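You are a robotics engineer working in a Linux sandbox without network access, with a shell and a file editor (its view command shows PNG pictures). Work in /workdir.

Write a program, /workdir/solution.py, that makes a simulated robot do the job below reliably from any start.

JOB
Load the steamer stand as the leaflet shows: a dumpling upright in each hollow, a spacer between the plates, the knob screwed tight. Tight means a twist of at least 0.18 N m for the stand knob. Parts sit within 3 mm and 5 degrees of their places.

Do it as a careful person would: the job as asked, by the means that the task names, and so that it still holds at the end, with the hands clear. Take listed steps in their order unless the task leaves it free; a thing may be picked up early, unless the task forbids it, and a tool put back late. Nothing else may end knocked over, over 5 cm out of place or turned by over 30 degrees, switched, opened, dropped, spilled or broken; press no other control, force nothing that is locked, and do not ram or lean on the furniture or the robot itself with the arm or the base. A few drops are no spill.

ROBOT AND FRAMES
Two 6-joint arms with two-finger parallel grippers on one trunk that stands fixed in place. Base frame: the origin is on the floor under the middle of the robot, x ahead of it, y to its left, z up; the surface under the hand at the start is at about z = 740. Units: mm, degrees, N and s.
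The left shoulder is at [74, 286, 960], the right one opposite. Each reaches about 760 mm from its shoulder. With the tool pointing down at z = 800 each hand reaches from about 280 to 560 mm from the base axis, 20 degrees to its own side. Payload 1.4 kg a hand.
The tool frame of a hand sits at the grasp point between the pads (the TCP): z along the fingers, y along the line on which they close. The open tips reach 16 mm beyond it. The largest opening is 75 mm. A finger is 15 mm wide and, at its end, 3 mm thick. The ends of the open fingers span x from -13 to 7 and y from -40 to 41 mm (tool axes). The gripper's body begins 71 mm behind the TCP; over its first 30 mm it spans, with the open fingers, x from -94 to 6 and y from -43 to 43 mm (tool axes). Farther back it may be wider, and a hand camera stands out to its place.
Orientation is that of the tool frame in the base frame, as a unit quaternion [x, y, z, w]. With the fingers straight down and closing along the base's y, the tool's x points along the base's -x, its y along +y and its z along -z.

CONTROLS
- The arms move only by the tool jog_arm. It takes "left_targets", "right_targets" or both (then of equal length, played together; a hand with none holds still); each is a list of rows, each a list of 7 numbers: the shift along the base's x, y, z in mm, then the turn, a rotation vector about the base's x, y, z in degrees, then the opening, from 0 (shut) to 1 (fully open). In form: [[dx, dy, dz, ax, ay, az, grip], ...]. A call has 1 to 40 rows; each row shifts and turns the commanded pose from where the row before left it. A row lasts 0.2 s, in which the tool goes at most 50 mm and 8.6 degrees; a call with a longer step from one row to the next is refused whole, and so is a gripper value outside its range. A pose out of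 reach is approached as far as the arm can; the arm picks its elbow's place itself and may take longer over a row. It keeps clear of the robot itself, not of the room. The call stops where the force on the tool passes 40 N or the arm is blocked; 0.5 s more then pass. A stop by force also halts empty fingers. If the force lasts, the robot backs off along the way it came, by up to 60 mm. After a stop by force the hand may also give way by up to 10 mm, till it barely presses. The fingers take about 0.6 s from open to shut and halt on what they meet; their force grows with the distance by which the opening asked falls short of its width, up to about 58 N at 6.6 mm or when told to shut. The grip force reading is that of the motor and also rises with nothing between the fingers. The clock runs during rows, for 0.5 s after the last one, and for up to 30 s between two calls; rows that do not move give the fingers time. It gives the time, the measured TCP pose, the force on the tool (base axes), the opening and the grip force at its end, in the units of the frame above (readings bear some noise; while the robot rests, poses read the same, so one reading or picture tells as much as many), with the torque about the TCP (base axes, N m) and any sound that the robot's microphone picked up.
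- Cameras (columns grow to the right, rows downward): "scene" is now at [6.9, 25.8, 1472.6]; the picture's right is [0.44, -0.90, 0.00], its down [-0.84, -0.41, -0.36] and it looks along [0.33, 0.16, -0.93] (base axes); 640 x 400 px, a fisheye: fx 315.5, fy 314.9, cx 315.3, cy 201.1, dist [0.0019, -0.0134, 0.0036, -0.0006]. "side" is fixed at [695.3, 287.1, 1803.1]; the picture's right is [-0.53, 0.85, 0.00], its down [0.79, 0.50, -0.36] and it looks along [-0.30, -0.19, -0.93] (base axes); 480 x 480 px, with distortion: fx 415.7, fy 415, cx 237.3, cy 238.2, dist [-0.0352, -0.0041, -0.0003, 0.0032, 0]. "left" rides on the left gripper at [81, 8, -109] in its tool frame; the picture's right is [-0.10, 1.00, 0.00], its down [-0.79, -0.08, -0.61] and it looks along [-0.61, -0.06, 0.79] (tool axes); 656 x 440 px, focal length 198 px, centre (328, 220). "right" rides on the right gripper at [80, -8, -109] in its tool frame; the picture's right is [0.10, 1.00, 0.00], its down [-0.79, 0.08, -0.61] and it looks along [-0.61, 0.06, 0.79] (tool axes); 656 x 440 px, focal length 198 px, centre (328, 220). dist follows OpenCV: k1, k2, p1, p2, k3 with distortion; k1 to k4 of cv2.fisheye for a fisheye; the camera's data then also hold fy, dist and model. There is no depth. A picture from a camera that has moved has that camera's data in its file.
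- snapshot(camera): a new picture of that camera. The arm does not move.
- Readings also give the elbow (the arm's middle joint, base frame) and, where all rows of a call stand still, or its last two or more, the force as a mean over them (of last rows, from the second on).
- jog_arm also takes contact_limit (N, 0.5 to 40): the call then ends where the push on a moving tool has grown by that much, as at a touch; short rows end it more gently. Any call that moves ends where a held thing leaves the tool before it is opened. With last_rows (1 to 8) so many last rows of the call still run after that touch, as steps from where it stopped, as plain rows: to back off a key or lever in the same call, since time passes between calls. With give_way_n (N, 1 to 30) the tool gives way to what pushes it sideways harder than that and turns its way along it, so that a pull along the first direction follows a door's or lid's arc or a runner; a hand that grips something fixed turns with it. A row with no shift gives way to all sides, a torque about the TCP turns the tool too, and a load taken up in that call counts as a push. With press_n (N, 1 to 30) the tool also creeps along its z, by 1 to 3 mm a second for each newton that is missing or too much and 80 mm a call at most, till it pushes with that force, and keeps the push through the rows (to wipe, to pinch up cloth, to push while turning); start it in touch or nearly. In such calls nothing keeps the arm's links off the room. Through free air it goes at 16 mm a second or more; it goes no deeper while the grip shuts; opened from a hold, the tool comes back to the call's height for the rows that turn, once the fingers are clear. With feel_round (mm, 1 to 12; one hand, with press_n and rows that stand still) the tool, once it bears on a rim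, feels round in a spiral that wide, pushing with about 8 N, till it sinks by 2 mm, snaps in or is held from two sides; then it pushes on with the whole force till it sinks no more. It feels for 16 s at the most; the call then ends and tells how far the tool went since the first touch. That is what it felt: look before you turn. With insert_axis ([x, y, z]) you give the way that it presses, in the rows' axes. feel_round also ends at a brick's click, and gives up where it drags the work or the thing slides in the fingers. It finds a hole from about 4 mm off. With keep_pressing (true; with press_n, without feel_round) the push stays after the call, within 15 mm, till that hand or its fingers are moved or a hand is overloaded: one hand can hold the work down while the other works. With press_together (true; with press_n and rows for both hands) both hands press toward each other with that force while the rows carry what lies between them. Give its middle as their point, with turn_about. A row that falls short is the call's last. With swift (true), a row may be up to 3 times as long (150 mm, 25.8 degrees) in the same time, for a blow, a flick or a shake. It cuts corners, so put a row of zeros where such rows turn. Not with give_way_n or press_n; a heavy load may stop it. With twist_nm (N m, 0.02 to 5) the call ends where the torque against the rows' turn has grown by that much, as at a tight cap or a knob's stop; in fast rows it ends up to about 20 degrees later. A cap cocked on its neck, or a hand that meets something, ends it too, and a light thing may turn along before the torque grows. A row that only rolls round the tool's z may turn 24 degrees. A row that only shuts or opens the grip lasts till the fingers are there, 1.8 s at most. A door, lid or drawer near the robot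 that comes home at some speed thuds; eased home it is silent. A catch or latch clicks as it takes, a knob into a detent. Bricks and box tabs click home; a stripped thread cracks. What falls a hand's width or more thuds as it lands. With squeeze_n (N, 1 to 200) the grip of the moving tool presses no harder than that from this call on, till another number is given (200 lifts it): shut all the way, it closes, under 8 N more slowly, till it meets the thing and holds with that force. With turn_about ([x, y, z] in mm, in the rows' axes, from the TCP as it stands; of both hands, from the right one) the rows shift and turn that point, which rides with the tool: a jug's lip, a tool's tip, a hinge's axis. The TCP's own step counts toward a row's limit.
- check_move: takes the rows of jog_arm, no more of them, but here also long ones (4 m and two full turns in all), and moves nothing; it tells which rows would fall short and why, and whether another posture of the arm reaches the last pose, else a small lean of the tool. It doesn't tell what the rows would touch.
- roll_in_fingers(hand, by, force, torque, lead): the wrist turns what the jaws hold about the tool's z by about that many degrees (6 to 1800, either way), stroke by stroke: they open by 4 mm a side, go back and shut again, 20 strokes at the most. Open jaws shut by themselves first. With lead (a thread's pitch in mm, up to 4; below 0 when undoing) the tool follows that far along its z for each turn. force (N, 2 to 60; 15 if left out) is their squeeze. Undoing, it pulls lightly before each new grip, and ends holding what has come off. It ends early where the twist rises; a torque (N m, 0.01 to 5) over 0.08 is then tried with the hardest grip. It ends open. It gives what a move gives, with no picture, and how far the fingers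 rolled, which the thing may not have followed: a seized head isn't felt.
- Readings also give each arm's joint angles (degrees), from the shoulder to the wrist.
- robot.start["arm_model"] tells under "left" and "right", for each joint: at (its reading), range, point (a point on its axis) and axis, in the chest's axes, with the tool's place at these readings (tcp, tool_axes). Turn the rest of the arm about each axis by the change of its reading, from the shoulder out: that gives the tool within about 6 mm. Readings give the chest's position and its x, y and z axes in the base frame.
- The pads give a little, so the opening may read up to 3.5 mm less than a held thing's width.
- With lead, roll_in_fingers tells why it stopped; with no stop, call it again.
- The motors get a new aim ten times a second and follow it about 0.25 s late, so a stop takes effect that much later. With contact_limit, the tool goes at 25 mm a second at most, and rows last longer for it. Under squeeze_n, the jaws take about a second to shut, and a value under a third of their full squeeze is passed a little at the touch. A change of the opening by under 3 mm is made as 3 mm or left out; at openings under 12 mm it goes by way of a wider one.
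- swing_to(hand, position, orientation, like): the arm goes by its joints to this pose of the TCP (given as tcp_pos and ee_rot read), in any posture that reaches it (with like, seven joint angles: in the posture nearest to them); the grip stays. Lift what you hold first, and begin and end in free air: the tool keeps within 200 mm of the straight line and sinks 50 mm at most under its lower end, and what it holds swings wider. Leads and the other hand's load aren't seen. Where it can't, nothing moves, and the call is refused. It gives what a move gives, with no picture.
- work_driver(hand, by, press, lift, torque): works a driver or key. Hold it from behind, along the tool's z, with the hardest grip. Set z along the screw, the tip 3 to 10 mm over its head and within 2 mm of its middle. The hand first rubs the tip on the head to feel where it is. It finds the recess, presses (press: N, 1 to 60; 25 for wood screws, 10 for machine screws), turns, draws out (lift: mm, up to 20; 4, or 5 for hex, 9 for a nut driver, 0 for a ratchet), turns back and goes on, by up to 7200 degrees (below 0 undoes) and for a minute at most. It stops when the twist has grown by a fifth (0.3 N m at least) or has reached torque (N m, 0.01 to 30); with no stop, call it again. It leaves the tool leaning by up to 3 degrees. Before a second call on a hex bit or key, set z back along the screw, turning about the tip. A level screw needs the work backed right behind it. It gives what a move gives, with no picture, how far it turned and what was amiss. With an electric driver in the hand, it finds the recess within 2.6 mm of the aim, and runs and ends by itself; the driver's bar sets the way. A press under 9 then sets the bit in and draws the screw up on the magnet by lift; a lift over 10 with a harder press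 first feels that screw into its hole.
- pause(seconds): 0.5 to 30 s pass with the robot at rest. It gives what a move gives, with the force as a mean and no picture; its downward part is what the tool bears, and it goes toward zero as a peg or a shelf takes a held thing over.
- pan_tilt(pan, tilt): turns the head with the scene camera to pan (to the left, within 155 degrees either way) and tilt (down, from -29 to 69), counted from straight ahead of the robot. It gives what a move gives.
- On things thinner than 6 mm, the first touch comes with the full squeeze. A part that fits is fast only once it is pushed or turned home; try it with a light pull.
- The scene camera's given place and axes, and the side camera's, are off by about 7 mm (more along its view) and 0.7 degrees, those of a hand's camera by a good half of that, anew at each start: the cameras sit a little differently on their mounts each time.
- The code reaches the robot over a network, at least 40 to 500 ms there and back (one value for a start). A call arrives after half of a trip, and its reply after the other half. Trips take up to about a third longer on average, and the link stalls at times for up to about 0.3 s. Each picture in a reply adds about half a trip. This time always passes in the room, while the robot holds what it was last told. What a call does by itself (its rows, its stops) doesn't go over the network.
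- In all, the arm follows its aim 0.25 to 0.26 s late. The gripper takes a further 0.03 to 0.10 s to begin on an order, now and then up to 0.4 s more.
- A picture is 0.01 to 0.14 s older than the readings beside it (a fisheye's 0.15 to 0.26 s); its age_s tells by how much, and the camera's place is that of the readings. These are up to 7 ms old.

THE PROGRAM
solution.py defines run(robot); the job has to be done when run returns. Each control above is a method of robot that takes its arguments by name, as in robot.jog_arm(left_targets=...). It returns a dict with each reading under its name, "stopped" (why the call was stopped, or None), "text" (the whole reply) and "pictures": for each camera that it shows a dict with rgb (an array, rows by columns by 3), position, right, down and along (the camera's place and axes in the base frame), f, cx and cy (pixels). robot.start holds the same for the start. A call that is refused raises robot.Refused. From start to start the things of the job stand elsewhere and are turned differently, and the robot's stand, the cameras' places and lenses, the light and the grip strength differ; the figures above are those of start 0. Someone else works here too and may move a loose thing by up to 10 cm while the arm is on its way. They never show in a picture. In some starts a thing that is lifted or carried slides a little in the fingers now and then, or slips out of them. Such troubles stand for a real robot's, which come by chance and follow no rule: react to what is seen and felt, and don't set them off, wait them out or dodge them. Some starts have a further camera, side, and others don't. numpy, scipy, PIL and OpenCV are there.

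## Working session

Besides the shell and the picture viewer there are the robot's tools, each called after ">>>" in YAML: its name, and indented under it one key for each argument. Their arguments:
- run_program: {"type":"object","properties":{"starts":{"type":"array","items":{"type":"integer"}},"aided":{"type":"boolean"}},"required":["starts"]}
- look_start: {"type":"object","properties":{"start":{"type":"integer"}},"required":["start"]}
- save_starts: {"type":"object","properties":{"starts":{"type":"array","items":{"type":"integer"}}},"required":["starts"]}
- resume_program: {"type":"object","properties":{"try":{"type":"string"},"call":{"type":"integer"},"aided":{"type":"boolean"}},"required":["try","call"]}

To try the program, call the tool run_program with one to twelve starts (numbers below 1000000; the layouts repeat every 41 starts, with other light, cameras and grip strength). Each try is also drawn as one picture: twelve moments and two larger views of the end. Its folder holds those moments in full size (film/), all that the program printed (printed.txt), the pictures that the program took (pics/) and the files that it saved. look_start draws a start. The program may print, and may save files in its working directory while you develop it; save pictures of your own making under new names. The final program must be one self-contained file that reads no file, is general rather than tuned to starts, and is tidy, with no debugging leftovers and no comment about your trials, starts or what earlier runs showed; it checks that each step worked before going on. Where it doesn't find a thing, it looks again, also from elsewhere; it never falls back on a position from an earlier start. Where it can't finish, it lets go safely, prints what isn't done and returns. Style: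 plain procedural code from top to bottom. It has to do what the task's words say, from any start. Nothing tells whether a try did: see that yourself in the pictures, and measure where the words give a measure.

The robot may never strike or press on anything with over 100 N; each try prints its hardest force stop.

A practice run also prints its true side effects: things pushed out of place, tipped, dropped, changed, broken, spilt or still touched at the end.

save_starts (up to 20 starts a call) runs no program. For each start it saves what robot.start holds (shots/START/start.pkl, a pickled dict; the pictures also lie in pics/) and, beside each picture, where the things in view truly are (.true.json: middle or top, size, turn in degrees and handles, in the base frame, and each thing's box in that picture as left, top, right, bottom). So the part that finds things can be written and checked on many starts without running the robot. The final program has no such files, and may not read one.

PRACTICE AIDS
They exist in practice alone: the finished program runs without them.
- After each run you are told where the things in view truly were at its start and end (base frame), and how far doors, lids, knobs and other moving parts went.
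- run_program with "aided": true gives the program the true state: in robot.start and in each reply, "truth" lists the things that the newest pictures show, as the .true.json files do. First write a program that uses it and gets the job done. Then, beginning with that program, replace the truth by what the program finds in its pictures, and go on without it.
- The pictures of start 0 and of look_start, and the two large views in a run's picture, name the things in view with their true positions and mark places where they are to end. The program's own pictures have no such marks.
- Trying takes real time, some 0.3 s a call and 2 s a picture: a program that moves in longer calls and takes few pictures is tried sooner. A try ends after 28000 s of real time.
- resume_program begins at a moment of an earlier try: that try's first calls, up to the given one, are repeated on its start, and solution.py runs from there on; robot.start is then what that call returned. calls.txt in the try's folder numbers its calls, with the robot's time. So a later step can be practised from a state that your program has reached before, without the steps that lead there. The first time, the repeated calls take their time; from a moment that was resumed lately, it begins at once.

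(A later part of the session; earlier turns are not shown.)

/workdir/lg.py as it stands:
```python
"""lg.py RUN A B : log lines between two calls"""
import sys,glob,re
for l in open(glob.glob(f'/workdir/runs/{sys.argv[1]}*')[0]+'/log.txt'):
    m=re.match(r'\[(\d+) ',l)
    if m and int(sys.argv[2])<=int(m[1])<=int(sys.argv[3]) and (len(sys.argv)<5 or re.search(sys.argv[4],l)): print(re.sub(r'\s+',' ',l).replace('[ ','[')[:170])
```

```bash
cd /workdir
for x in "0 104 118" "3 283 292" "3 396 405" "4 70 82" "5 138 147" "6 264 274"; do set -- $x; echo "--- $x"; python3 lg.py 024_start$1 $2 $3 'grip|in hand|PRINT +\[|identify|spot|found|down' | cut -c1-150; done
```

```text
--- 0 104 118
[106 247s] spot dumpling True (array([310.6 , 83.06, 765. ]), array([0.7 , 1.08, 0. ]), 0) 1.00 0.41 0.52 doubt 0.15 T [0.4 -3.1 0. ] tilt 0 
[109 254s] spot dumpling True (array([319.23, -217.14, 744. ]), array([-1.16, 0.49, 0. ]), 0) 1.00 1.00 0.54 doubt 0.13 T [-0.2 -3.9 0. ] tilt 0 
[111 259s] down [-1.51 -0.11 -0.9 ] [-1.7 -1.2 1.5] 
[114 262s] PRINT [114] stopped in row 1 (right hand): the held thing left the tool; the commanded pose is now the measured one 
--- 3 283 292
[283 592s] spot dumpling True (array([436.06, -124.34, 744. ]), array([-1.46, 0.96, 0. ]), 0) 1.00 1.00 0.46 doubt 0.48 T [1.9 -0.7 0. ] tilt 0 
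[285 598s] down [-1.6 -0.5 -0.42] [-2.4 2.6 1.4] 
[288 600s] grip [1.35 -0.49 -0.52] 30.8 7.7 
[288 600s] in hand dumpling True [0.11 0.09 -1.19] [0. 0. 0.] 30.8 7.7 T [2.6 0. 0. ] tilt 0 
[289 602s] PRINT [289] stopped in row 5 (left hand): the held thing left the tool; the commanded pose is now the measured one 
[292 612s] in hand dumpling True [0.05 0.04 -0.21] [0. 0. 0.] 30.2 5.2 T [0. -0.8 0.4] tilt 0 
--- 3 396 405
[397 825s] spot dumpling True (array([364. , -187.99, 744. ]), array([-1.2 , 1.41, 0. ]), 0) 1.00 0.78 0.43 doubt 0.31 T [2. -1. 0.] tilt 0 
[399 832s] down [-0.5 1.17 -1.97] [2.6 -3.2 -0.4] 
[402 834s] PRINT [402] stopped in row 1 (left hand): the held thing left the tool; the commanded pose is now the measured one 
--- 4 70 82
[73 194s] spot dumpling True (array([286.78, 58.72, 744. ]), array([-1.13, 1.27, 0. ]), 0) 1.00 1.00 0.47 doubt 0.39 T [0.2 -1.7 0. ] tilt 0 
[75 199s] down [1.34 0.2 -1.14] [-1.6 1.3 -0.5] 
[78 202s] grip [0.3 1.43 1. ] 29.4 9.2 
[78 202s] in hand dumpling False [-0. -0. -4.37] [0. 0. 0.] 29.4 9.2 T [0.5 -2. -0. ] tilt 0 
[79 203s] PRINT [79] stopped in row 1 (left hand): the held thing left the tool; the commanded pose is now the measured one 
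[82 206s] found dumpling [283.62 55.38 744. ] 0.0 T [2.4 0.6 0. ] tilt 0 
--- 5 138 147
[138 349s] down [0.32 0.57 -1.16] [-1.6 1.2 -0.1] 
[141 351s] grip [0.93 1.43 1.2 ] 31.1 4.5 
[141 351s] in hand dumpling True [0.4 0.14 -0.39] [0. 0. 0.] 31.1 4.5 T [1.3 -2.2 0. ] tilt 0 
[143 354s] in hand dumpling True [0.43 0.15 -0.56] [0. 0. 0.] 31.1 4.3 T [0.8 -2.1 0.4] tilt 0 
[144 359s] PRINT [144] stopped in row 14 (left hand): the held thing left the tool; the commanded pose is now the measured one 
[147 362s] identify dumpling ['-0.05 128 119', '-0.07 128 96', '-0.09 128 84', '-0.09 128 108'] -0.21 
--- 6 264 274
[264 592s] spot dumpling True (array([312.44, -137.43, 744. ]), array([-0.76, 1.49, 0. ]), 0) 1.00 1.00 0.51 doubt 0.33 T [-0.4 3.4 0. ] tilt 0 
[266 597s] down [-0.02 1.03 -2.76] [-0.9 2.6 -0.2] 
[268 601s] down [0.2 -0.59 0.67] [-1.5 3. 0.7] 
[271 604s] PRINT [271] stopped in row 1 (left hand): the held thing left the tool; the commanded pose is now the measured one 
```

```bash
cd /workdir; ls; wc -l src/*.py
```

```text
aik.py
ba0.py
bak
build.sh
devlib.py
dn.py
ex1.py
ex2.py
ex3.py
ex4.py
ex5.py
ex6.py
ex7.py
fit0.py
fit1.py
fr0.py
fr1.py
fr2.py
g1.py
g2.py
g3.py
g4.py
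g5.py
kin.py
lg.py
lst.py
o0.txt
o1.txt
o2.txt
off.py
pics
rp.py
runs
shots
show.py
sight9.pkl
slam0.py
solution.py
src
start0
t1.py
t2.py
t3.py
tr.py
v
vw.py
    93 src/dev.py
   205 src/p1_kin.py
   191 src/p2_motion.py
   305 src/p3_calib.py
   364 src/p4_things.py
   222 src/p5_plan.py
   381 src/p6_skills.py
   486 src/p7_job.py
  2247 total
```

```bash
cd /workdir; cat src/p1_kin.py src/p2_motion.py
```

```text
"""Load the dumpling steamer: plate, four dumplings, spacer, ... and the knob on top.

The joint readings are several degrees off, so the program first calibrates both arms against the
mottled table top, and works in the table's frame from then on. Lengths are mm, angles degrees.
"""
from contextlib import suppress
from itertools import islice

import cv2
import numpy as np
from scipy.ndimage import map_coordinates, minimum_filter1d
from scipy.optimize import least_squares
from scipy.sparse.csgraph import dijkstra
from scipy.spatial import cKDTree
from scipy.spatial.transform import Rotation

TABLE = 740.0
UP = np.array([0.0, 0.0, 1.0])
HANDS = ("left", "right")


class Record:
    """A plain bundle of named values."""

    def __init__(self, **values):
        vars(self).update(values)


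class Trouble(Exception):
    """A step did not work out."""


class NoWay(Trouble):
    """A pose cannot be reached from here; nothing has moved."""


W = Record()  # everything that is known about the robot and the scene; filled in by run()


# ---------------------------------------------------------------- geometry

def turn(vector):
    """Rotation matrices for rotation vectors."""
    return Rotation.from_rotvec(np.radians(vector)).as_matrix()


def turn_of(matrix):
    """Rotation vectors for rotation matrices."""
    return np.degrees(Rotation.from_matrix(matrix).as_rotvec())


def about(axis, angle):
    """Rotation matrices about the x, y or z axis (0, 1, 2), for any array of angles."""
    angle = np.radians(angle)
    i, j = (axis + 1) % 3, (axis + 2) % 3
    m = np.zeros(np.shape(angle) + (3, 3))
    m[..., axis, axis] = 1
    m[..., i, i] = m[..., j, j] = np.cos(angle)
    m[..., j, i] = np.sin(angle)
    m[..., i, j] = -np.sin(angle)
    return m


def length(v):
    return np.linalg.norm(v, axis=-1)


def unit(v):
    return v / np.maximum(length(v), 1e-9)[..., None]


def wrap(angle, period=360.0):
    return (angle + period / 2) % period - period / 2


def bearing(v):
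    return np.degrees(np.arctan2(v[..., 1], v[..., 0]))


def toward(angle):
    """Level unit vectors for bearings."""
    return about(2, angle)[..., 0]


def at_height(p, z):
    return np.array([p[0], p[1], z], float)


def attitude(heading, tilt):
    """Tool axes with the jaws closing level and the fingers leaning by tilt toward heading."""
    return about(2, heading) @ about(1, -np.asarray(tilt, float)) @ np.diag([-1.0, 1.0, -1.0])


def upright(axis):
    """The smallest rotation that sets this axis vertical."""
    normal = np.cross(axis, UP)
    return turn(unit(normal) * np.degrees(np.arctan2(length(normal), axis[2])))


# ---------------------------------------------------------------- the arms' kinematics

JOINTS = [0, 1, 3, 4, 5, 6]  # the six real joints among the seven readings
LEVEL_TOOL = np.array([[0.0, 0, 1], [0, 1, 0], [-1, 0, 0]])
WRIST_TO_TCP = np.array([44.05, 0.0, 166.35])
SHOULDER_OUT, UPPER_ARM, FOREARM, ELBOW_DROP, WRIST_LINK = 20.0, 264.0, 245.0, 60.0, 74.0

# How far each joint trails its command, as (expected value, spread): by friction, by friction per
# N m, by a steady offset, per N m of the arm's weight and per N m of a held weight.
TRAILING = np.array([
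    [0.3, 0.2, 0.3, 0.45, 0.58, 0.58], [0.08, 0.1, 0.1, 0.12, 0.1, 0.1],
    [0, 0.115, 0.09, 0.4, 0, 0], [0, 0.02, 0.02, 0.15, 0.2, 0],
    [0, 0, 0, 0, 0, 0], [0.08, 0.3, 0.3, 0.15, 0.1, 0.1],
    [0, 0, 0, 0, 0, 0], [0, 0.04, 0.05, 0.3, 0.3, 0],
    [0, -0.7, -0.7, -3, -5, -5], [0, 0.3, 0.3, 2, 2, 2]]).reshape(5, 2, 6)

# Arm errors as (expected value, spread): joint zeros, sag per N m, play with the load, play with
# the motion, the camera's shift and turn on its mount, and the shift and lean of the arm's foot.
ERRORS = np.array([
    [0, 0, 0, 0, 0, 0], [0.6, 0.6, 0.8, 3.5, 2.0, 2.5],
    [0, 0.06, -0.05, 0.45, 0.1, 0], [0, 0.03, 0.06, 0.3, 0.3, 0],
    [0, 0, 0, 0.15, 0.05, 0], [0, 0, 0, 0.15, 0.08, 0.2],
    [-0.14, -0.07, -0.02, -0.03, -0.09, -0.05], [0.03, 0.03, 0.03, 0.03, 0.03, 0.03],
    [0, 0, 0, 0, 0, 0], [3.5, 3.5, 5.0, 0.35, 0.35, 0.35],
    [0, 0, 0, 0, 0, 0], [15, 10, 8, 0.1, 0.1, 0]]).reshape(6, 2, 6)
STAND_LEAN_SPREAD = np.array([1.0, 1.0, 6.0])  # the robot's lean about x and y, and its height


def forward(arm, q):
    """TCP, tool axes and the points elbow, wrist pitch and wrist centre for joint angles."""
    side = arm.side
    swing = about(2, -side * q[..., 0])
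    fore = q[..., 1] + q[..., 2] - 90
    link = swing @ about(1, fore + q[..., 3])
    axes = link @ about(2, side * (q[..., 4] - 90)) @ about(0, -side * q[..., 5]) @ LEVEL_TOOL
    elbow = arm.foot + SHOULDER_OUT * swing[..., 0] + UPPER_ARM * (swing @ about(1, q[..., 1]))[..., 2]
    pitch = elbow + swing @ about(1, fore) @ np.array([FOREARM, 0, ELBOW_DROP])
    wrist = pitch + WRIST_LINK * link[..., 0]
    return wrist + axes @ WRIST_TO_TCP, axes, (elbow, pitch, wrist)


def inverse(arm, place, axes):
    """Joint angles for a tool pose; the elbow's angle comes out negative where it is too far."""
    wrist = place - axes @ WRIST_TO_TCP - arm.foot
    swing = bearing(wrist)
    m = about(2, -swing) @ axes @ LEVEL_TOOL.T
    pitch = np.arctan2(-m[..., 2, 0], m[..., 0, 0])
    out = length(wrist[..., :2]) - SHOULDER_OUT - WRIST_LINK * np.cos(pitch)
    rise = wrist[..., 2] + WRIST_LINK * np.sin(pitch)
    fore = np.hypot(FOREARM, ELBOW_DROP)
    cosine = (out ** 2 + rise ** 2 - UPPER_ARM ** 2 - fore ** 2) / (2 * UPPER_ARM * fore)
    bend = np.arccos(np.clip(cosine, -1, 1))
    q2 = np.degrees(np.arctan2(out, rise) - np.arctan2(fore * np.sin(bend), UPPER_ARM + fore * np.cos(bend)))
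    q3 = np.degrees(bend + np.arctan2(ELBOW_DROP, FOREARM))
    q4 = np.degrees(pitch) - q2 - q3 + 90
    q5 = 90 + arm.side * np.degrees(np.arcsin(np.clip(m[..., 1, 0], -1, 1)))
    q6 = -arm.side * np.degrees(np.arctan2(-m[..., 1, 2], m[..., 1, 1]))
    q3 = np.where(cosine > 1, -100 * (cosine - 1), q3)
    return np.stack([-arm.side * swing, q2, q3, q4, q5, q6], -1)


def gravity_torques(arm, q):
    """Rough torques about each joint, in N m: of the arm's own weight, and of what the hand bears."""
    place, axes, (elbow, pitch, wrist) = forward(arm, q)
    swing = about(2, -arm.side * q[..., 0])
    shoulder = arm.foot + SHOULDER_OUT * swing[..., 0]
    across = swing[..., 1]
    masses = [(1.3, (shoulder + elbow) / 2), (1.0, (elbow + pitch) / 2), (0.45, wrist),
              (0.4, place + axes @ [-44, 0, -190]), (0.7, place + axes @ [-42, 0, -100])]
    pivots = [(shoulder, across), (elbow, across), (pitch, across),
              (wrist, arm.side * np.cross(unit(wrist - pitch), across)), (wrist, -arm.side * axes[..., 2])]
    own, borne = np.zeros((2,) + q.shape)
    for n, (point, axis) in enumerate(pivots):
        lever = np.cross(-9.81e-3 * UP, axis)
        own[..., n + 1] = sum(kg * ((middle - point) * lever).sum(-1) for kg, middle in masses[n:])
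        borne[..., n + 1] = arm.bears * ((place - point) * lever).sum(-1)
    return own, borne


def joint_error(errors, torque, way):
    return errors[0] + errors[1] * torque + errors[2] * np.tanh(torque / 0.03) + errors[3] * way


def mounting(arm, errors, lean):
    """Rotation and shift that carry the arm's nominal frame into the table's."""
    rotation = turn(errors[5, 3:] + [lean[0], lean[1], 0])
    return rotation, arm.foot - rotation @ arm.foot + errors[5, :3] + [0, 0, lean[2] + np.radians(lean[0]) * arm.foot[1]]


def true_pose(arm, q, way=0.0):
    """Where the tool really is at these motor angles, reached moving this way."""
    place, axes, _ = forward(arm, q + joint_error(arm.errors, sum(gravity_torques(arm, q)), way))
    rotation, shift = mounting(arm, arm.errors, W.lean)
    return place @ rotation.T + shift + arm.drift, rotation @ axes


def motor_angles(arm, place, axes, way=0.0):
    """Motor angles that really bring the tool to a pose."""
    rotation, shift = mounting(arm, arm.errors, W.lean)
    q = inverse(arm, (place - shift - arm.drift) @ rotation, rotation.T @ axes)
    return q - joint_error(arm.errors, sum(gravity_torques(arm, q - arm.errors[0])), way)


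def spare_angle(arm, q):
    """How far the joints are from the nearest end of their range; a stretched elbow counts as one."""
    return np.minimum(q - arm.low, arm.high - q).min(-1)


# ---------------------------------------------------------------- moving

JAW_SPAN = 75.0
WEIGHT = {"stand": 0.33, "plate": 0.22, "spacer": 0.06, "knob": 0.02, "dumpling": 0.03}
PARKED = np.array([-60.0, -15, 100, 65, 90, 0])


def new_arm(name, start):
    side = 1 if name == "left" else -1
    model = start["arm_model"][name]
    low, high = np.array(model["range"], float)[JOINTS].T
    low[2] = 18.0
    arm = Record(name=name, side=side, low=low, high=high, errors=ERRORS[:, 0].copy(),
                 foot=np.array([60.0, 300.0 * side, 960.0]), drift=np.zeros(3), way=np.zeros(6),
                 q=None, opening=JAW_SPAN, shut=False, squeeze=200, load=None, bears=0.0, view=None,
                 trailing=TRAILING[:, 0].T.copy(), trailing_doubt=TRAILING[:, 1].T[:, :, None] ** 2 * np.eye(5))
    read_arm(arm, start)
    arm.aim = arm.q.copy()
    picture = start["pictures"][name]
    place, axes, _ = forward(arm, arm.q)
    arm.lens = axes.T @ (np.array(picture["position"]) - place)
    arm.lens_axes = axes.T @ camera_axes(picture)
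    return arm


def read_arm(arm, reply):
    axes = Rotation.from_quat(reply[arm.name + "_ee_rot"]).as_matrix()
    q = inverse(arm, np.array(reply[arm.name + "_tcp_pos"]), axes)
    if arm.q is not None:
        arm.way = np.clip(arm.way + (q - arm.q) / 0.15 * (abs(q - arm.q) > 0.12), -1, 1)
    arm.q = q
    arm.width, arm.pinch = reply[arm.name + "_width"], reply[arm.name + "_finger_force"]
    arm.force = np.array(reply[arm.name + "_contact_force"])
    arm.torque = np.array(reply[arm.name + "_torque"])


def tool_pose(arm):
    return true_pose(arm, arm.q, arm.way)


def send(arm, aims, **options):
    """Play a list of commanded joint angles as rows of jog_arm. Returns the last reply."""
    for first in range(0, len(aims), 40):
        chain = np.vstack([arm.aim, aims[first:first + 40]])
        places, axes, _ = forward(arm, chain)
        turns = turn_of(axes[1:] @ axes[:-1].transpose(0, 2, 1))
        rows = np.c_[np.diff(places, axis=0), turns, np.full(len(turns), arm.opening / JAW_SPAN)]
        try:
            reply = W.robot.jog_arm(**{arm.name + "_targets": rows.tolist()}, **options)
        except W.robot.Refused as refusal:
            raise Trouble(f"a move of the {arm.name} arm was refused: {refusal}")
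        arm.aim = chain[-1]
        for each in W.arms.values():
            read_arm(each, reply)
        if reply["stopped"] or "out of reach" in reply["text"]:
            arm.aim = arm.q.copy()
            raise Trouble(f"the {arm.name} arm stopped short: {reply['stopped'] or 'out of reach'}")
    return reply


def trailing_terms(arm, q, way):
    own, borne = gravity_torques(arm, q)
    return np.stack([way + 0 * own, way * abs(own + borne), 1 + 0 * own, own, borne], -1)


def trailing(arm, q, way):
    """How far the command has to lead the joints while they move this way (-1 to 1)."""
    return (trailing_terms(arm, q, way) * arm.trailing).sum(-1)


def learn_trailing(arm, way):
    """Refine the model of the joints that have just moved (way is 0 for the others)."""
    terms = trailing_terms(arm, arm.q, way)
    for n in np.flatnonzero(way):
        gain = arm.trailing_doubt[n] @ terms[n]
        spread = gain @ terms[n] + 0.04
        surprise = arm.aim[n] - arm.q[n] - terms[n] @ arm.trailing[n]
        arm.trailing[n] += gain / spread * np.clip(surprise, -2 * spread ** 0.5, 2 * spread ** 0.5)
        arm.trailing_doubt[n] -= np.outer(gain, gain) / spread
        arm.trailing_doubt[n, 2, 2] += 0.0005


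def follow(arm, path, pace=1.0, free=True):
    """Go along a dense path of motor angles, leading each joint by its friction."""
    path = np.vstack([arm.q, path])
    places, axes, _ = forward(arm, path)
    effort = np.maximum.reduce([length(np.diff(places, axis=0)) / 36,
                                length(turn_of(axes[1:] @ axes[:-1].transpose(0, 2, 1))) / 5.5,
                                abs(np.diff(path, axis=0)).max(1) / 9])
    progress = np.r_[0, np.cumsum(effort / pace + 1e-6)]
    count = int(np.ceil(1.2 * progress[-1])) + 1
    eased = progress[-1] * np.interp(np.arange(1, count + 1) / count, [0, 0.1, 0.8, 1], [0, 0.06, 0.88, 1])
    goals = np.stack([np.interp(eased, progress, joint) for joint in path.T], 1)
    steps = np.diff(np.vstack([arm.q, goals]), axis=0)
    middle = trailing(arm, arm.q, 0)
    way = np.clip((arm.aim - arm.q - middle) / (trailing(arm, arm.q, 1) - middle), -1, 1)
    ways = []
    for step in steps:
        way = np.clip(way + step / 0.08, -1, 1)
        ways.append(way)
    aims = np.clip(goals + trailing(arm, goals, np.array(ways)), arm.low + 0.3, arm.high - 0.3)
    reply = send(arm, within_row_limits(arm, np.vstack([aims, aims[-1]])))
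    if free:
        learn_trailing(arm, way * (way * steps[-3:].sum(0) > 0.7) * (abs(way) == 1))
    return reply


def within_row_limits(arm, aims):
    """Split the steps that are too long for one row."""
    chain = np.vstack([arm.aim, aims])
    places, axes, _ = forward(arm, chain)
    parts = np.maximum(length(np.diff(places, axis=0)) / 46, length(turn_of(axes[1:] @ axes[:-1].transpose(0, 2, 1))) / 8)
    return np.vstack([np.linspace(a, b, int(n) + 2)[1:] for a, b, n in zip(chain, chain[1:], parts)])


def straight_line(start, goal, count):
    """Poses from one (place, axes) to another, the first left out."""
    share = np.arange(1, count + 1)[:, None] / count
    return start[0] + share * (goal[0] - start[0]), turn(share * turn_of(goal[1] @ start[1].T)) @ start[1]


def through(arm, places, axes):
    """Motor angles along a row of poses, with the gears' play on the side that each joint moves to."""
    plain = motor_angles(arm, places, axes)
    if spare_angle(arm, plain).min() < 0:
        raise NoWay(f"the {arm.name} arm cannot reach {np.round(places[-1])}")
    way, last, path = arm.way, motor_angles(arm, *tool_pose(arm)), []
    for q in plain:
        way = np.clip(way + (q - last) / 0.15, -1, 1)
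        path.append(q - arm.errors[3] * way)
        last = q


def glide(arm, place, axes=None, pace=0.4, free=True):
    """Move the tool in a straight line."""
    now = tool_pose(arm)
    goal = (place, now[1] if axes is None else axes)
    count = int(max(length(place - now[0]) / 3, length(turn_of(goal[1] @ now[1].T)))) + 1
    return follow(arm, through(arm, *straight_line(now, goal, count)), pace, free)


def come_down(arm, place, axes, within, point):
    """Lower a point of the tool to where a pose puts it, within so many mm sideways and in height.

    The joints stick and slip. So the tool also pitches a little on its way, which keeps them all
    moving, and a miss is mended by a fresh approach rather than by a nudge.
    """
    outward, target = toward(bearing(place - arm.foot)), place + axes @ point
    pitched = turn(np.outer([3, -3, 1.5, -1.5, 0], np.cross(UP, outward))) @ axes
    starts = motor_angles(arm, target + 14 * UP - pitched @ point, pitched)
    run_up = abs(starts - motor_angles(arm, place, axes))[:, 1:4].min(1) + 100 * np.minimum(spare_angle(arm, starts) - 1.5, 0)
    start, lead = pitched[np.argmax(run_up)], 0.8 * UP + 0.5 * outward
    for attempt in range(5):
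        glide(arm, target + lead + 14 * UP - start @ point, start)
        glide(arm, place + lead, axes, 0.2)
        now, now_axes = tool_pose(arm)
        miss = target - now - now_axes @ point
        note("down", miss, arm.force)
        if length(miss[:2]) < within[0] + 0.15 * attempt and abs(miss[2]) < within[1] + 0.15 * attempt:
            return
        lead += np.clip(0.6 * miss, -2, 2)
    raise Trouble(f"the {arm.name} hand keeps missing its aim")


def touch_down(arm, place, axes):
    """Lower a held part till it rests on what is under it."""
    for depth in (1, 3, 5):
        glide(arm, place - depth * UP, axes, 0.1, False)
        note("touch", miss_of(arm, place, axes), arm.force)
        if tool_pose(arm)[0][2] < place[2] + 1.2:
            return
    if tool_pose(arm)[0][2] > place[2] + 3.5:
        raise Trouble(f"the {arm.load.kind} does not go all the way down")


def jaws(arm, opening, squeeze=None):
    """Bring the jaws to a width, pressing no harder than a squeeze in N."""
    arm.opening, arm.shut = opening, squeeze is not None
    options = {} if squeeze in (None, arm.squeeze) else {"squeeze_n": squeeze}
    arm.squeeze = options.get("squeeze_n", arm.squeeze)
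    send(arm, [np.clip(arm.q + trailing(arm, arm.q, 0), arm.low + 0.3, arm.high - 0.3)] * 2, **options)
    for _ in range(4):
        before = arm.width
        if abs(before - opening) < 1.5:
            break
        send(arm, [arm.aim])
        if abs(arm.width - before) < 0.4:
            break
```

```bash
cd /workdir; cat src/p5_plan.py
```

```text
# ---------------------------------------------------------------- keeping clear

def hand_points(arm, width):
    """Points on the gripper's surface, about a centimetre apart, in the tool's axes."""
    points = []
    for corners in hand_blocks(arm.side, width):
        sizes = [length(corners[1, 1] - corners[1, 0]), length(corners[1, 3] - corners[1, 0]), length(corners[1, 0] - corners[0, 0])]
        shares = np.stack(np.meshgrid(*(np.linspace(0, 1, int(size / 11) + 2) for size in sizes)), -1).reshape(-1, 3)
        u, v, w = shares[(abs(shares - 0.5) == 0.5).any(1)].T[..., None]
        lower, upper = (c[0] + u * (c[1] - c[0]) + v * (c[3] - c[0]) for c in corners)
        points.append(lower + w * (upper - lower))
    return np.vstack(points)


def gaps_at(points, solids, floor):
    """Distances of points from these solids and the fixtures; the table and the plates count only where floor is set."""
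    gaps = np.where(floor, np.minimum(points[..., 2] - TABLE, NEAR), NEAR)
    for distances, bottom, top in W.walls:
        off = abs(points[..., 2] - (bottom + top) / 2) - (top - bottom) / 2
        near = off < NEAR
        gaps[near] = np.minimum(gaps[near], np.maximum(plan_value(distances, points[near]), off[near]))
    for solid in with_rod(solids):
        half = RADIUS[solid.kind] + NEAR + HEIGHT[solid.kind] * length(solid.axes[:2, 2])
        near = (points[..., 2] < solid.place[2] + HEIGHT[solid.kind] + NEAR) & (floor | (solid.kind != "plate"))
        near[near] = (abs(points[near][:, :2] - solid.place[:2]) < half).all(1)
        gaps[near] = np.minimum(gaps[near], surface_distance(solid, points[near]) - 1)
    return gaps


def clearance(arm, places, axes, width, solids, load=None, close=False):
    """For each pose, the joints' spare angle and the least gap to anything. In close work the fingertips may touch down."""
    q = motor_angles(arm, places, axes)
    spare, gaps = spare_angle(arm, q), np.zeros(len(places))
    good = spare > 0
    if good.any():
        body = hand_points(arm, width)
        if load:
            body = np.vstack([body, on_thing(load, surface_points(load.kind, 8 + int(RADIUS[load.kind] / 2)))])
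        points = places[good, None] + body @ axes[good].transpose(0, 2, 1)
        gaps[good] = gaps_at(points, solids, np.broadcast_to(~(close & (body[:, 2] > -2)), points.shape[:2])).min(1)
        elbow, pitch, wrist = forward(arm, q[good] + arm.errors[0])[2]
        links = np.stack([elbow, (elbow + pitch) / 2, (elbow + 3 * pitch) / 4, pitch, wrist, 1.4 * wrist - 0.4 * pitch], 1)
        room = gaps_at(links[:, 1:] - 25 * UP, solids, np.ones((good.sum(), 5), bool)).min(1)
        gaps[good] = np.minimum(gaps[good], np.where(room < NEAR - 1, room - 20, NEAR))
    return spare, gaps


def obstacles(but=None):
    held = [arm.load.thing for arm in W.arms.values() if arm.load]
    return [thing for thing in W.things if thing is not but and all(thing is not other for other in held)]


# ---------------------------------------------------------------- finding a way

def as_node(arm, place, axes):
    """A pose as bearing and distance from the arm's foot, height, heading counted from that bearing, and tilt."""
    way, heading = bearing(place - arm.foot), bearing(axes[:, 1]) - 90
    tilt = np.degrees(np.arctan2(axes[:, 2] @ toward(heading), -axes[2, 2]))
    return np.array([way, length((place - arm.foot)[:2]), place[2], wrap(heading - way), tilt])


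def node_poses(arm, nodes):
    places = arm.foot * [1, 1, 0] + nodes[:, 1:2] * toward(nodes[:, 0]) + nodes[:, 2:3] * UP
    return places, attitude(nodes[:, 0] + nodes[:, 3], nodes[:, 4])


def find_way(arm, start, goal, margin):
    """A short chain of nodes that keeps a margin (less near its ends), with the gaps along it; or None."""
    scale, solids = np.array([7, 1, 1, 1.8, 2.5]), obstacles()

    def measure(nodes):
        return clearance(arm, *node_poses(arm, nodes), max(arm.opening, arm.width), solids, arm.load)

    ends = np.array([start, goal])
    end_spare, end_gaps = measure(ends)

    def check(nodes):
        spare, gaps = measure(nodes)
        away = length((nodes[:, None] - ends) * scale)
        return (spare > min(2, end_spare.min() - 0.5)) & (gaps > np.minimum(margin, (end_gaps - 3 + 0.2 * away).min(1))), gaps

    low, high = ends.min(0), ends.max(0)
    scattered = W.random.uniform(np.minimum(low - [20, 0, 0, 25, 0], [999, 290, 999, 0, 99]),
                                 np.maximum(high + [20, 0, 0, 25, 0], [-999, 420, 1040, 0, -99]), (110, 5))
    beside = [end + [way, out, up, 0, 0] for end in ends for up in (25, 70, 130) for way, out in [(0, 0), (0, -60), (0, -130), (9, 0), (-9, 0)]]
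    nodes = np.vstack([beside, scattered])
    nodes = np.vstack([ends, nodes[check(nodes)[0]]])
    costs, known = length((nodes[:, None] - nodes) * scale) + 25, {}
    for _ in range(250):
        total, before = dijkstra(costs, indices=0, return_predecessors=True)
        if not np.isfinite(total[1]):
            return None
        chain = [1]
        while chain[0]:
            chain.insert(0, before[chain[0]])
        for a, b in zip(chain, chain[1:]):
            if (a, b) not in known:
                line = np.linspace(nodes[a], nodes[b], int(costs[a, b] / 11))[1:]
                good, gaps = check(line)
                known[a, b] = line, gaps
                if not good.all():
                    costs[a, b] = costs[b, a] = 0
                    break
        else:
            return [np.concatenate(part) for part in zip(*(known[edge] for edge in zip(chain, chain[1:])))]
    return None


def travel(arm, place, axes):
    """Go to a pose round everything, slowly where there is little room."""
    now = tool_pose(arm)
    start, goal = as_node(arm, *now), as_node(arm, place, axes)
    for margin in (26, 26, 16, 9):
        way = find_way(arm, start, goal, margin)
        if way is not None:
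            break
    else:
        raise NoWay(f"no way for the {arm.name} arm to {np.round(place)}")
    nodes, gaps = way
    places, level = node_poses(arm, nodes)
    rolls = turn_of(np.array([now[1], axes]) @ node_poses(arm, np.array([start, goal]))[1].transpose(0, 2, 1))
    share = np.arange(1, len(nodes) + 1)[:, None] / len(nodes)
    pace = np.clip(minimum_filter1d(gaps, 5) / 40, 0.25, 1.0)
    follow(arm, through(arm, places, turn((1 - share) * rolls[0] + share * rolls[1]) @ level), pace)


def parked(arm):
    return abs(arm.q - PARKED).max() < 4


def park(arm):
    if not parked(arm):
        travel(arm, *true_pose(arm, PARKED))


def make_room_for(arm):
    for other in W.arms.values():
        if other is not arm:
            park(other)


def views_of(target):
    """Pictures of a place from one side after another, as steep as the empty hands can take them."""
    tilts, ups, backs = np.array([(tilt, up, back) for tilt in (0, 15, 30, 45) for up in (55, 95) for back in (0, 45, 90)], float).T
    for arm in sorted(W.arms.values(), key=lambda arm: length(target - arm.foot)):
        for heading in bearing(target - arm.foot) + np.array([0, 80, -80]):
            places, axes = target + ups[:, None] * UP - backs[:, None] * toward(heading), attitude(heading, tilts)
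            spare, gaps = clearance(arm, places, axes, 50, obstacles())
            good = np.flatnonzero((spare > 3) & (gaps > 14))
            if len(good) and not arm.load:
                make_room_for(arm)
                jaws(arm, 50)
                with suppress(NoWay):
                    travel(arm, places[good[0]], axes[good[0]])
                    yield look(arm)


# ---------------------------------------------------------------- choosing a hold

# How each part is held: the fingertips' height above its base, its width there, how much wider the
# jaws open, the width that they shut to and their squeeze in N, the tilts of the tool that may be
# used (the best first), and the cost of each step down that list.
HOLDS = {
    "stand": Record(tips=140, width=8, slack=28, shut=0, squeeze=30, tilts=(20, 30, 40, 48), reluctance=0.5),
    "plate": Record(tips=15.5, width=24, slack=14, shut=0, squeeze=40, tilts=(-13, -20, 0, 15, 30, 42), reluctance=0.4),
    "spacer": Record(tips=8, width=22, slack=14, shut=0, squeeze=20, tilts=(0, -13, 15, 30, 42, 50, 54, 57, 59), reluctance=0.4),
    "knob": Record(tips=14, width=30, slack=14, shut=0, squeeze=40, tilts=(0, 8, 15, 30, 42, 50, 55, 59), reluctance=0.4),
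    "dumpling": Record(tips=7, width=38, slack=12, shut=30, squeeze=4, tilts=(0, 12, -12, 24, 35, 45), reluctance=0.9)}
FINGERTIPS = np.array([[-8.0, 0, 16], [7, 0, 16]])
HEADINGS = np.arange(-180, 180, 10.0)
HOVER = 45.0


def ideal_load(kind, tilt):
    """Where an upright part sits in the tool's axes when it is taken at this tilt, with the camera off the table."""
    axes = attitude(0, tilt)
    anchor = np.array([0.5 + 6.5 * np.clip(tilt / 35, -1, 1), 0, 16])
    height = max(HOLDS[kind].tips - min((FINGERTIPS - anchor) @ axes[2]), 4.6 - ([100, 0, -108] - anchor) @ axes[2])
    return new_thing(kind, anchor - height * axes[2], axes.T)


def fallen_load(thing, heading, tilt):
    """Where a fallen part sits in the tool's axes when it is taken by its waist."""
    axes = attitude(heading, tilt).T @ thing.axes
    load = new_thing(thing.kind, [0, 0, 11] - WAIST[thing.kind] * axes[:, 2], axes)
    load.tilt = tilt
    return load


def tilt_of(load):
    return np.degrees(np.arctan2(-load.axes[0, 2], -load.axes[2, 2]))


def pose_for(load, base, heading):
    """The tool's pose that has its load on base, for any array of headings; upright, unless the load has a set tilt."""
    level = attitude(0, tilt_of(load) if load.tilt is None else load.tilt)
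    axes = about(2, heading) @ (upright(level @ load.axes[:, 2]) @ level if load.tilt is None else level)
    return base - axes @ load.place, axes


def off_the_deck(place, axes):
    """The pose, raised where the fingertips would touch a plate."""
    lowest = (place + FINGERTIPS @ axes.T)[:, 2].min()
    decks = [thing.place[2] + DECK for thing in obstacles() if thing.kind == "plate" and length((thing.place - place)[:2]) < 95]
    return place + max([deck + 2.5 - lowest for deck in decks] + [0]) * UP, axes


def heading_costs(arm, load, base, rise, slack, solids, headings=HEADINGS):
    """How awkward each heading is for going straight down onto base from so high; inf where it won't do."""
    places, axes = pose_for(load, base, headings)
    spare, gaps = np.full(len(headings), np.inf), np.full(len(headings), np.inf)
    for up in (rise, 0):
        spare = np.minimum(spare, spare_angle(arm, motor_angles(arm, places + up * UP, axes)))
    for up in np.linspace(0, rise, int(rise / 30) + 2):
        good = (spare > 1.5) & (gaps > 3)
        if good.any():
            found = clearance(arm, places[good] + up * UP, axes[good], HOLDS[load.kind].width + slack, solids, close=True)[1]
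            gaps[good] = np.minimum(gaps[good], found)
    costs = 25 / np.clip(spare, 1, 25) + 40 / np.clip(gaps, 1, 14) + abs(wrap(headings - bearing(base - arm.foot))) / 90
    return np.where((spare > 1.5) & (gaps > 3), costs, np.inf)
```

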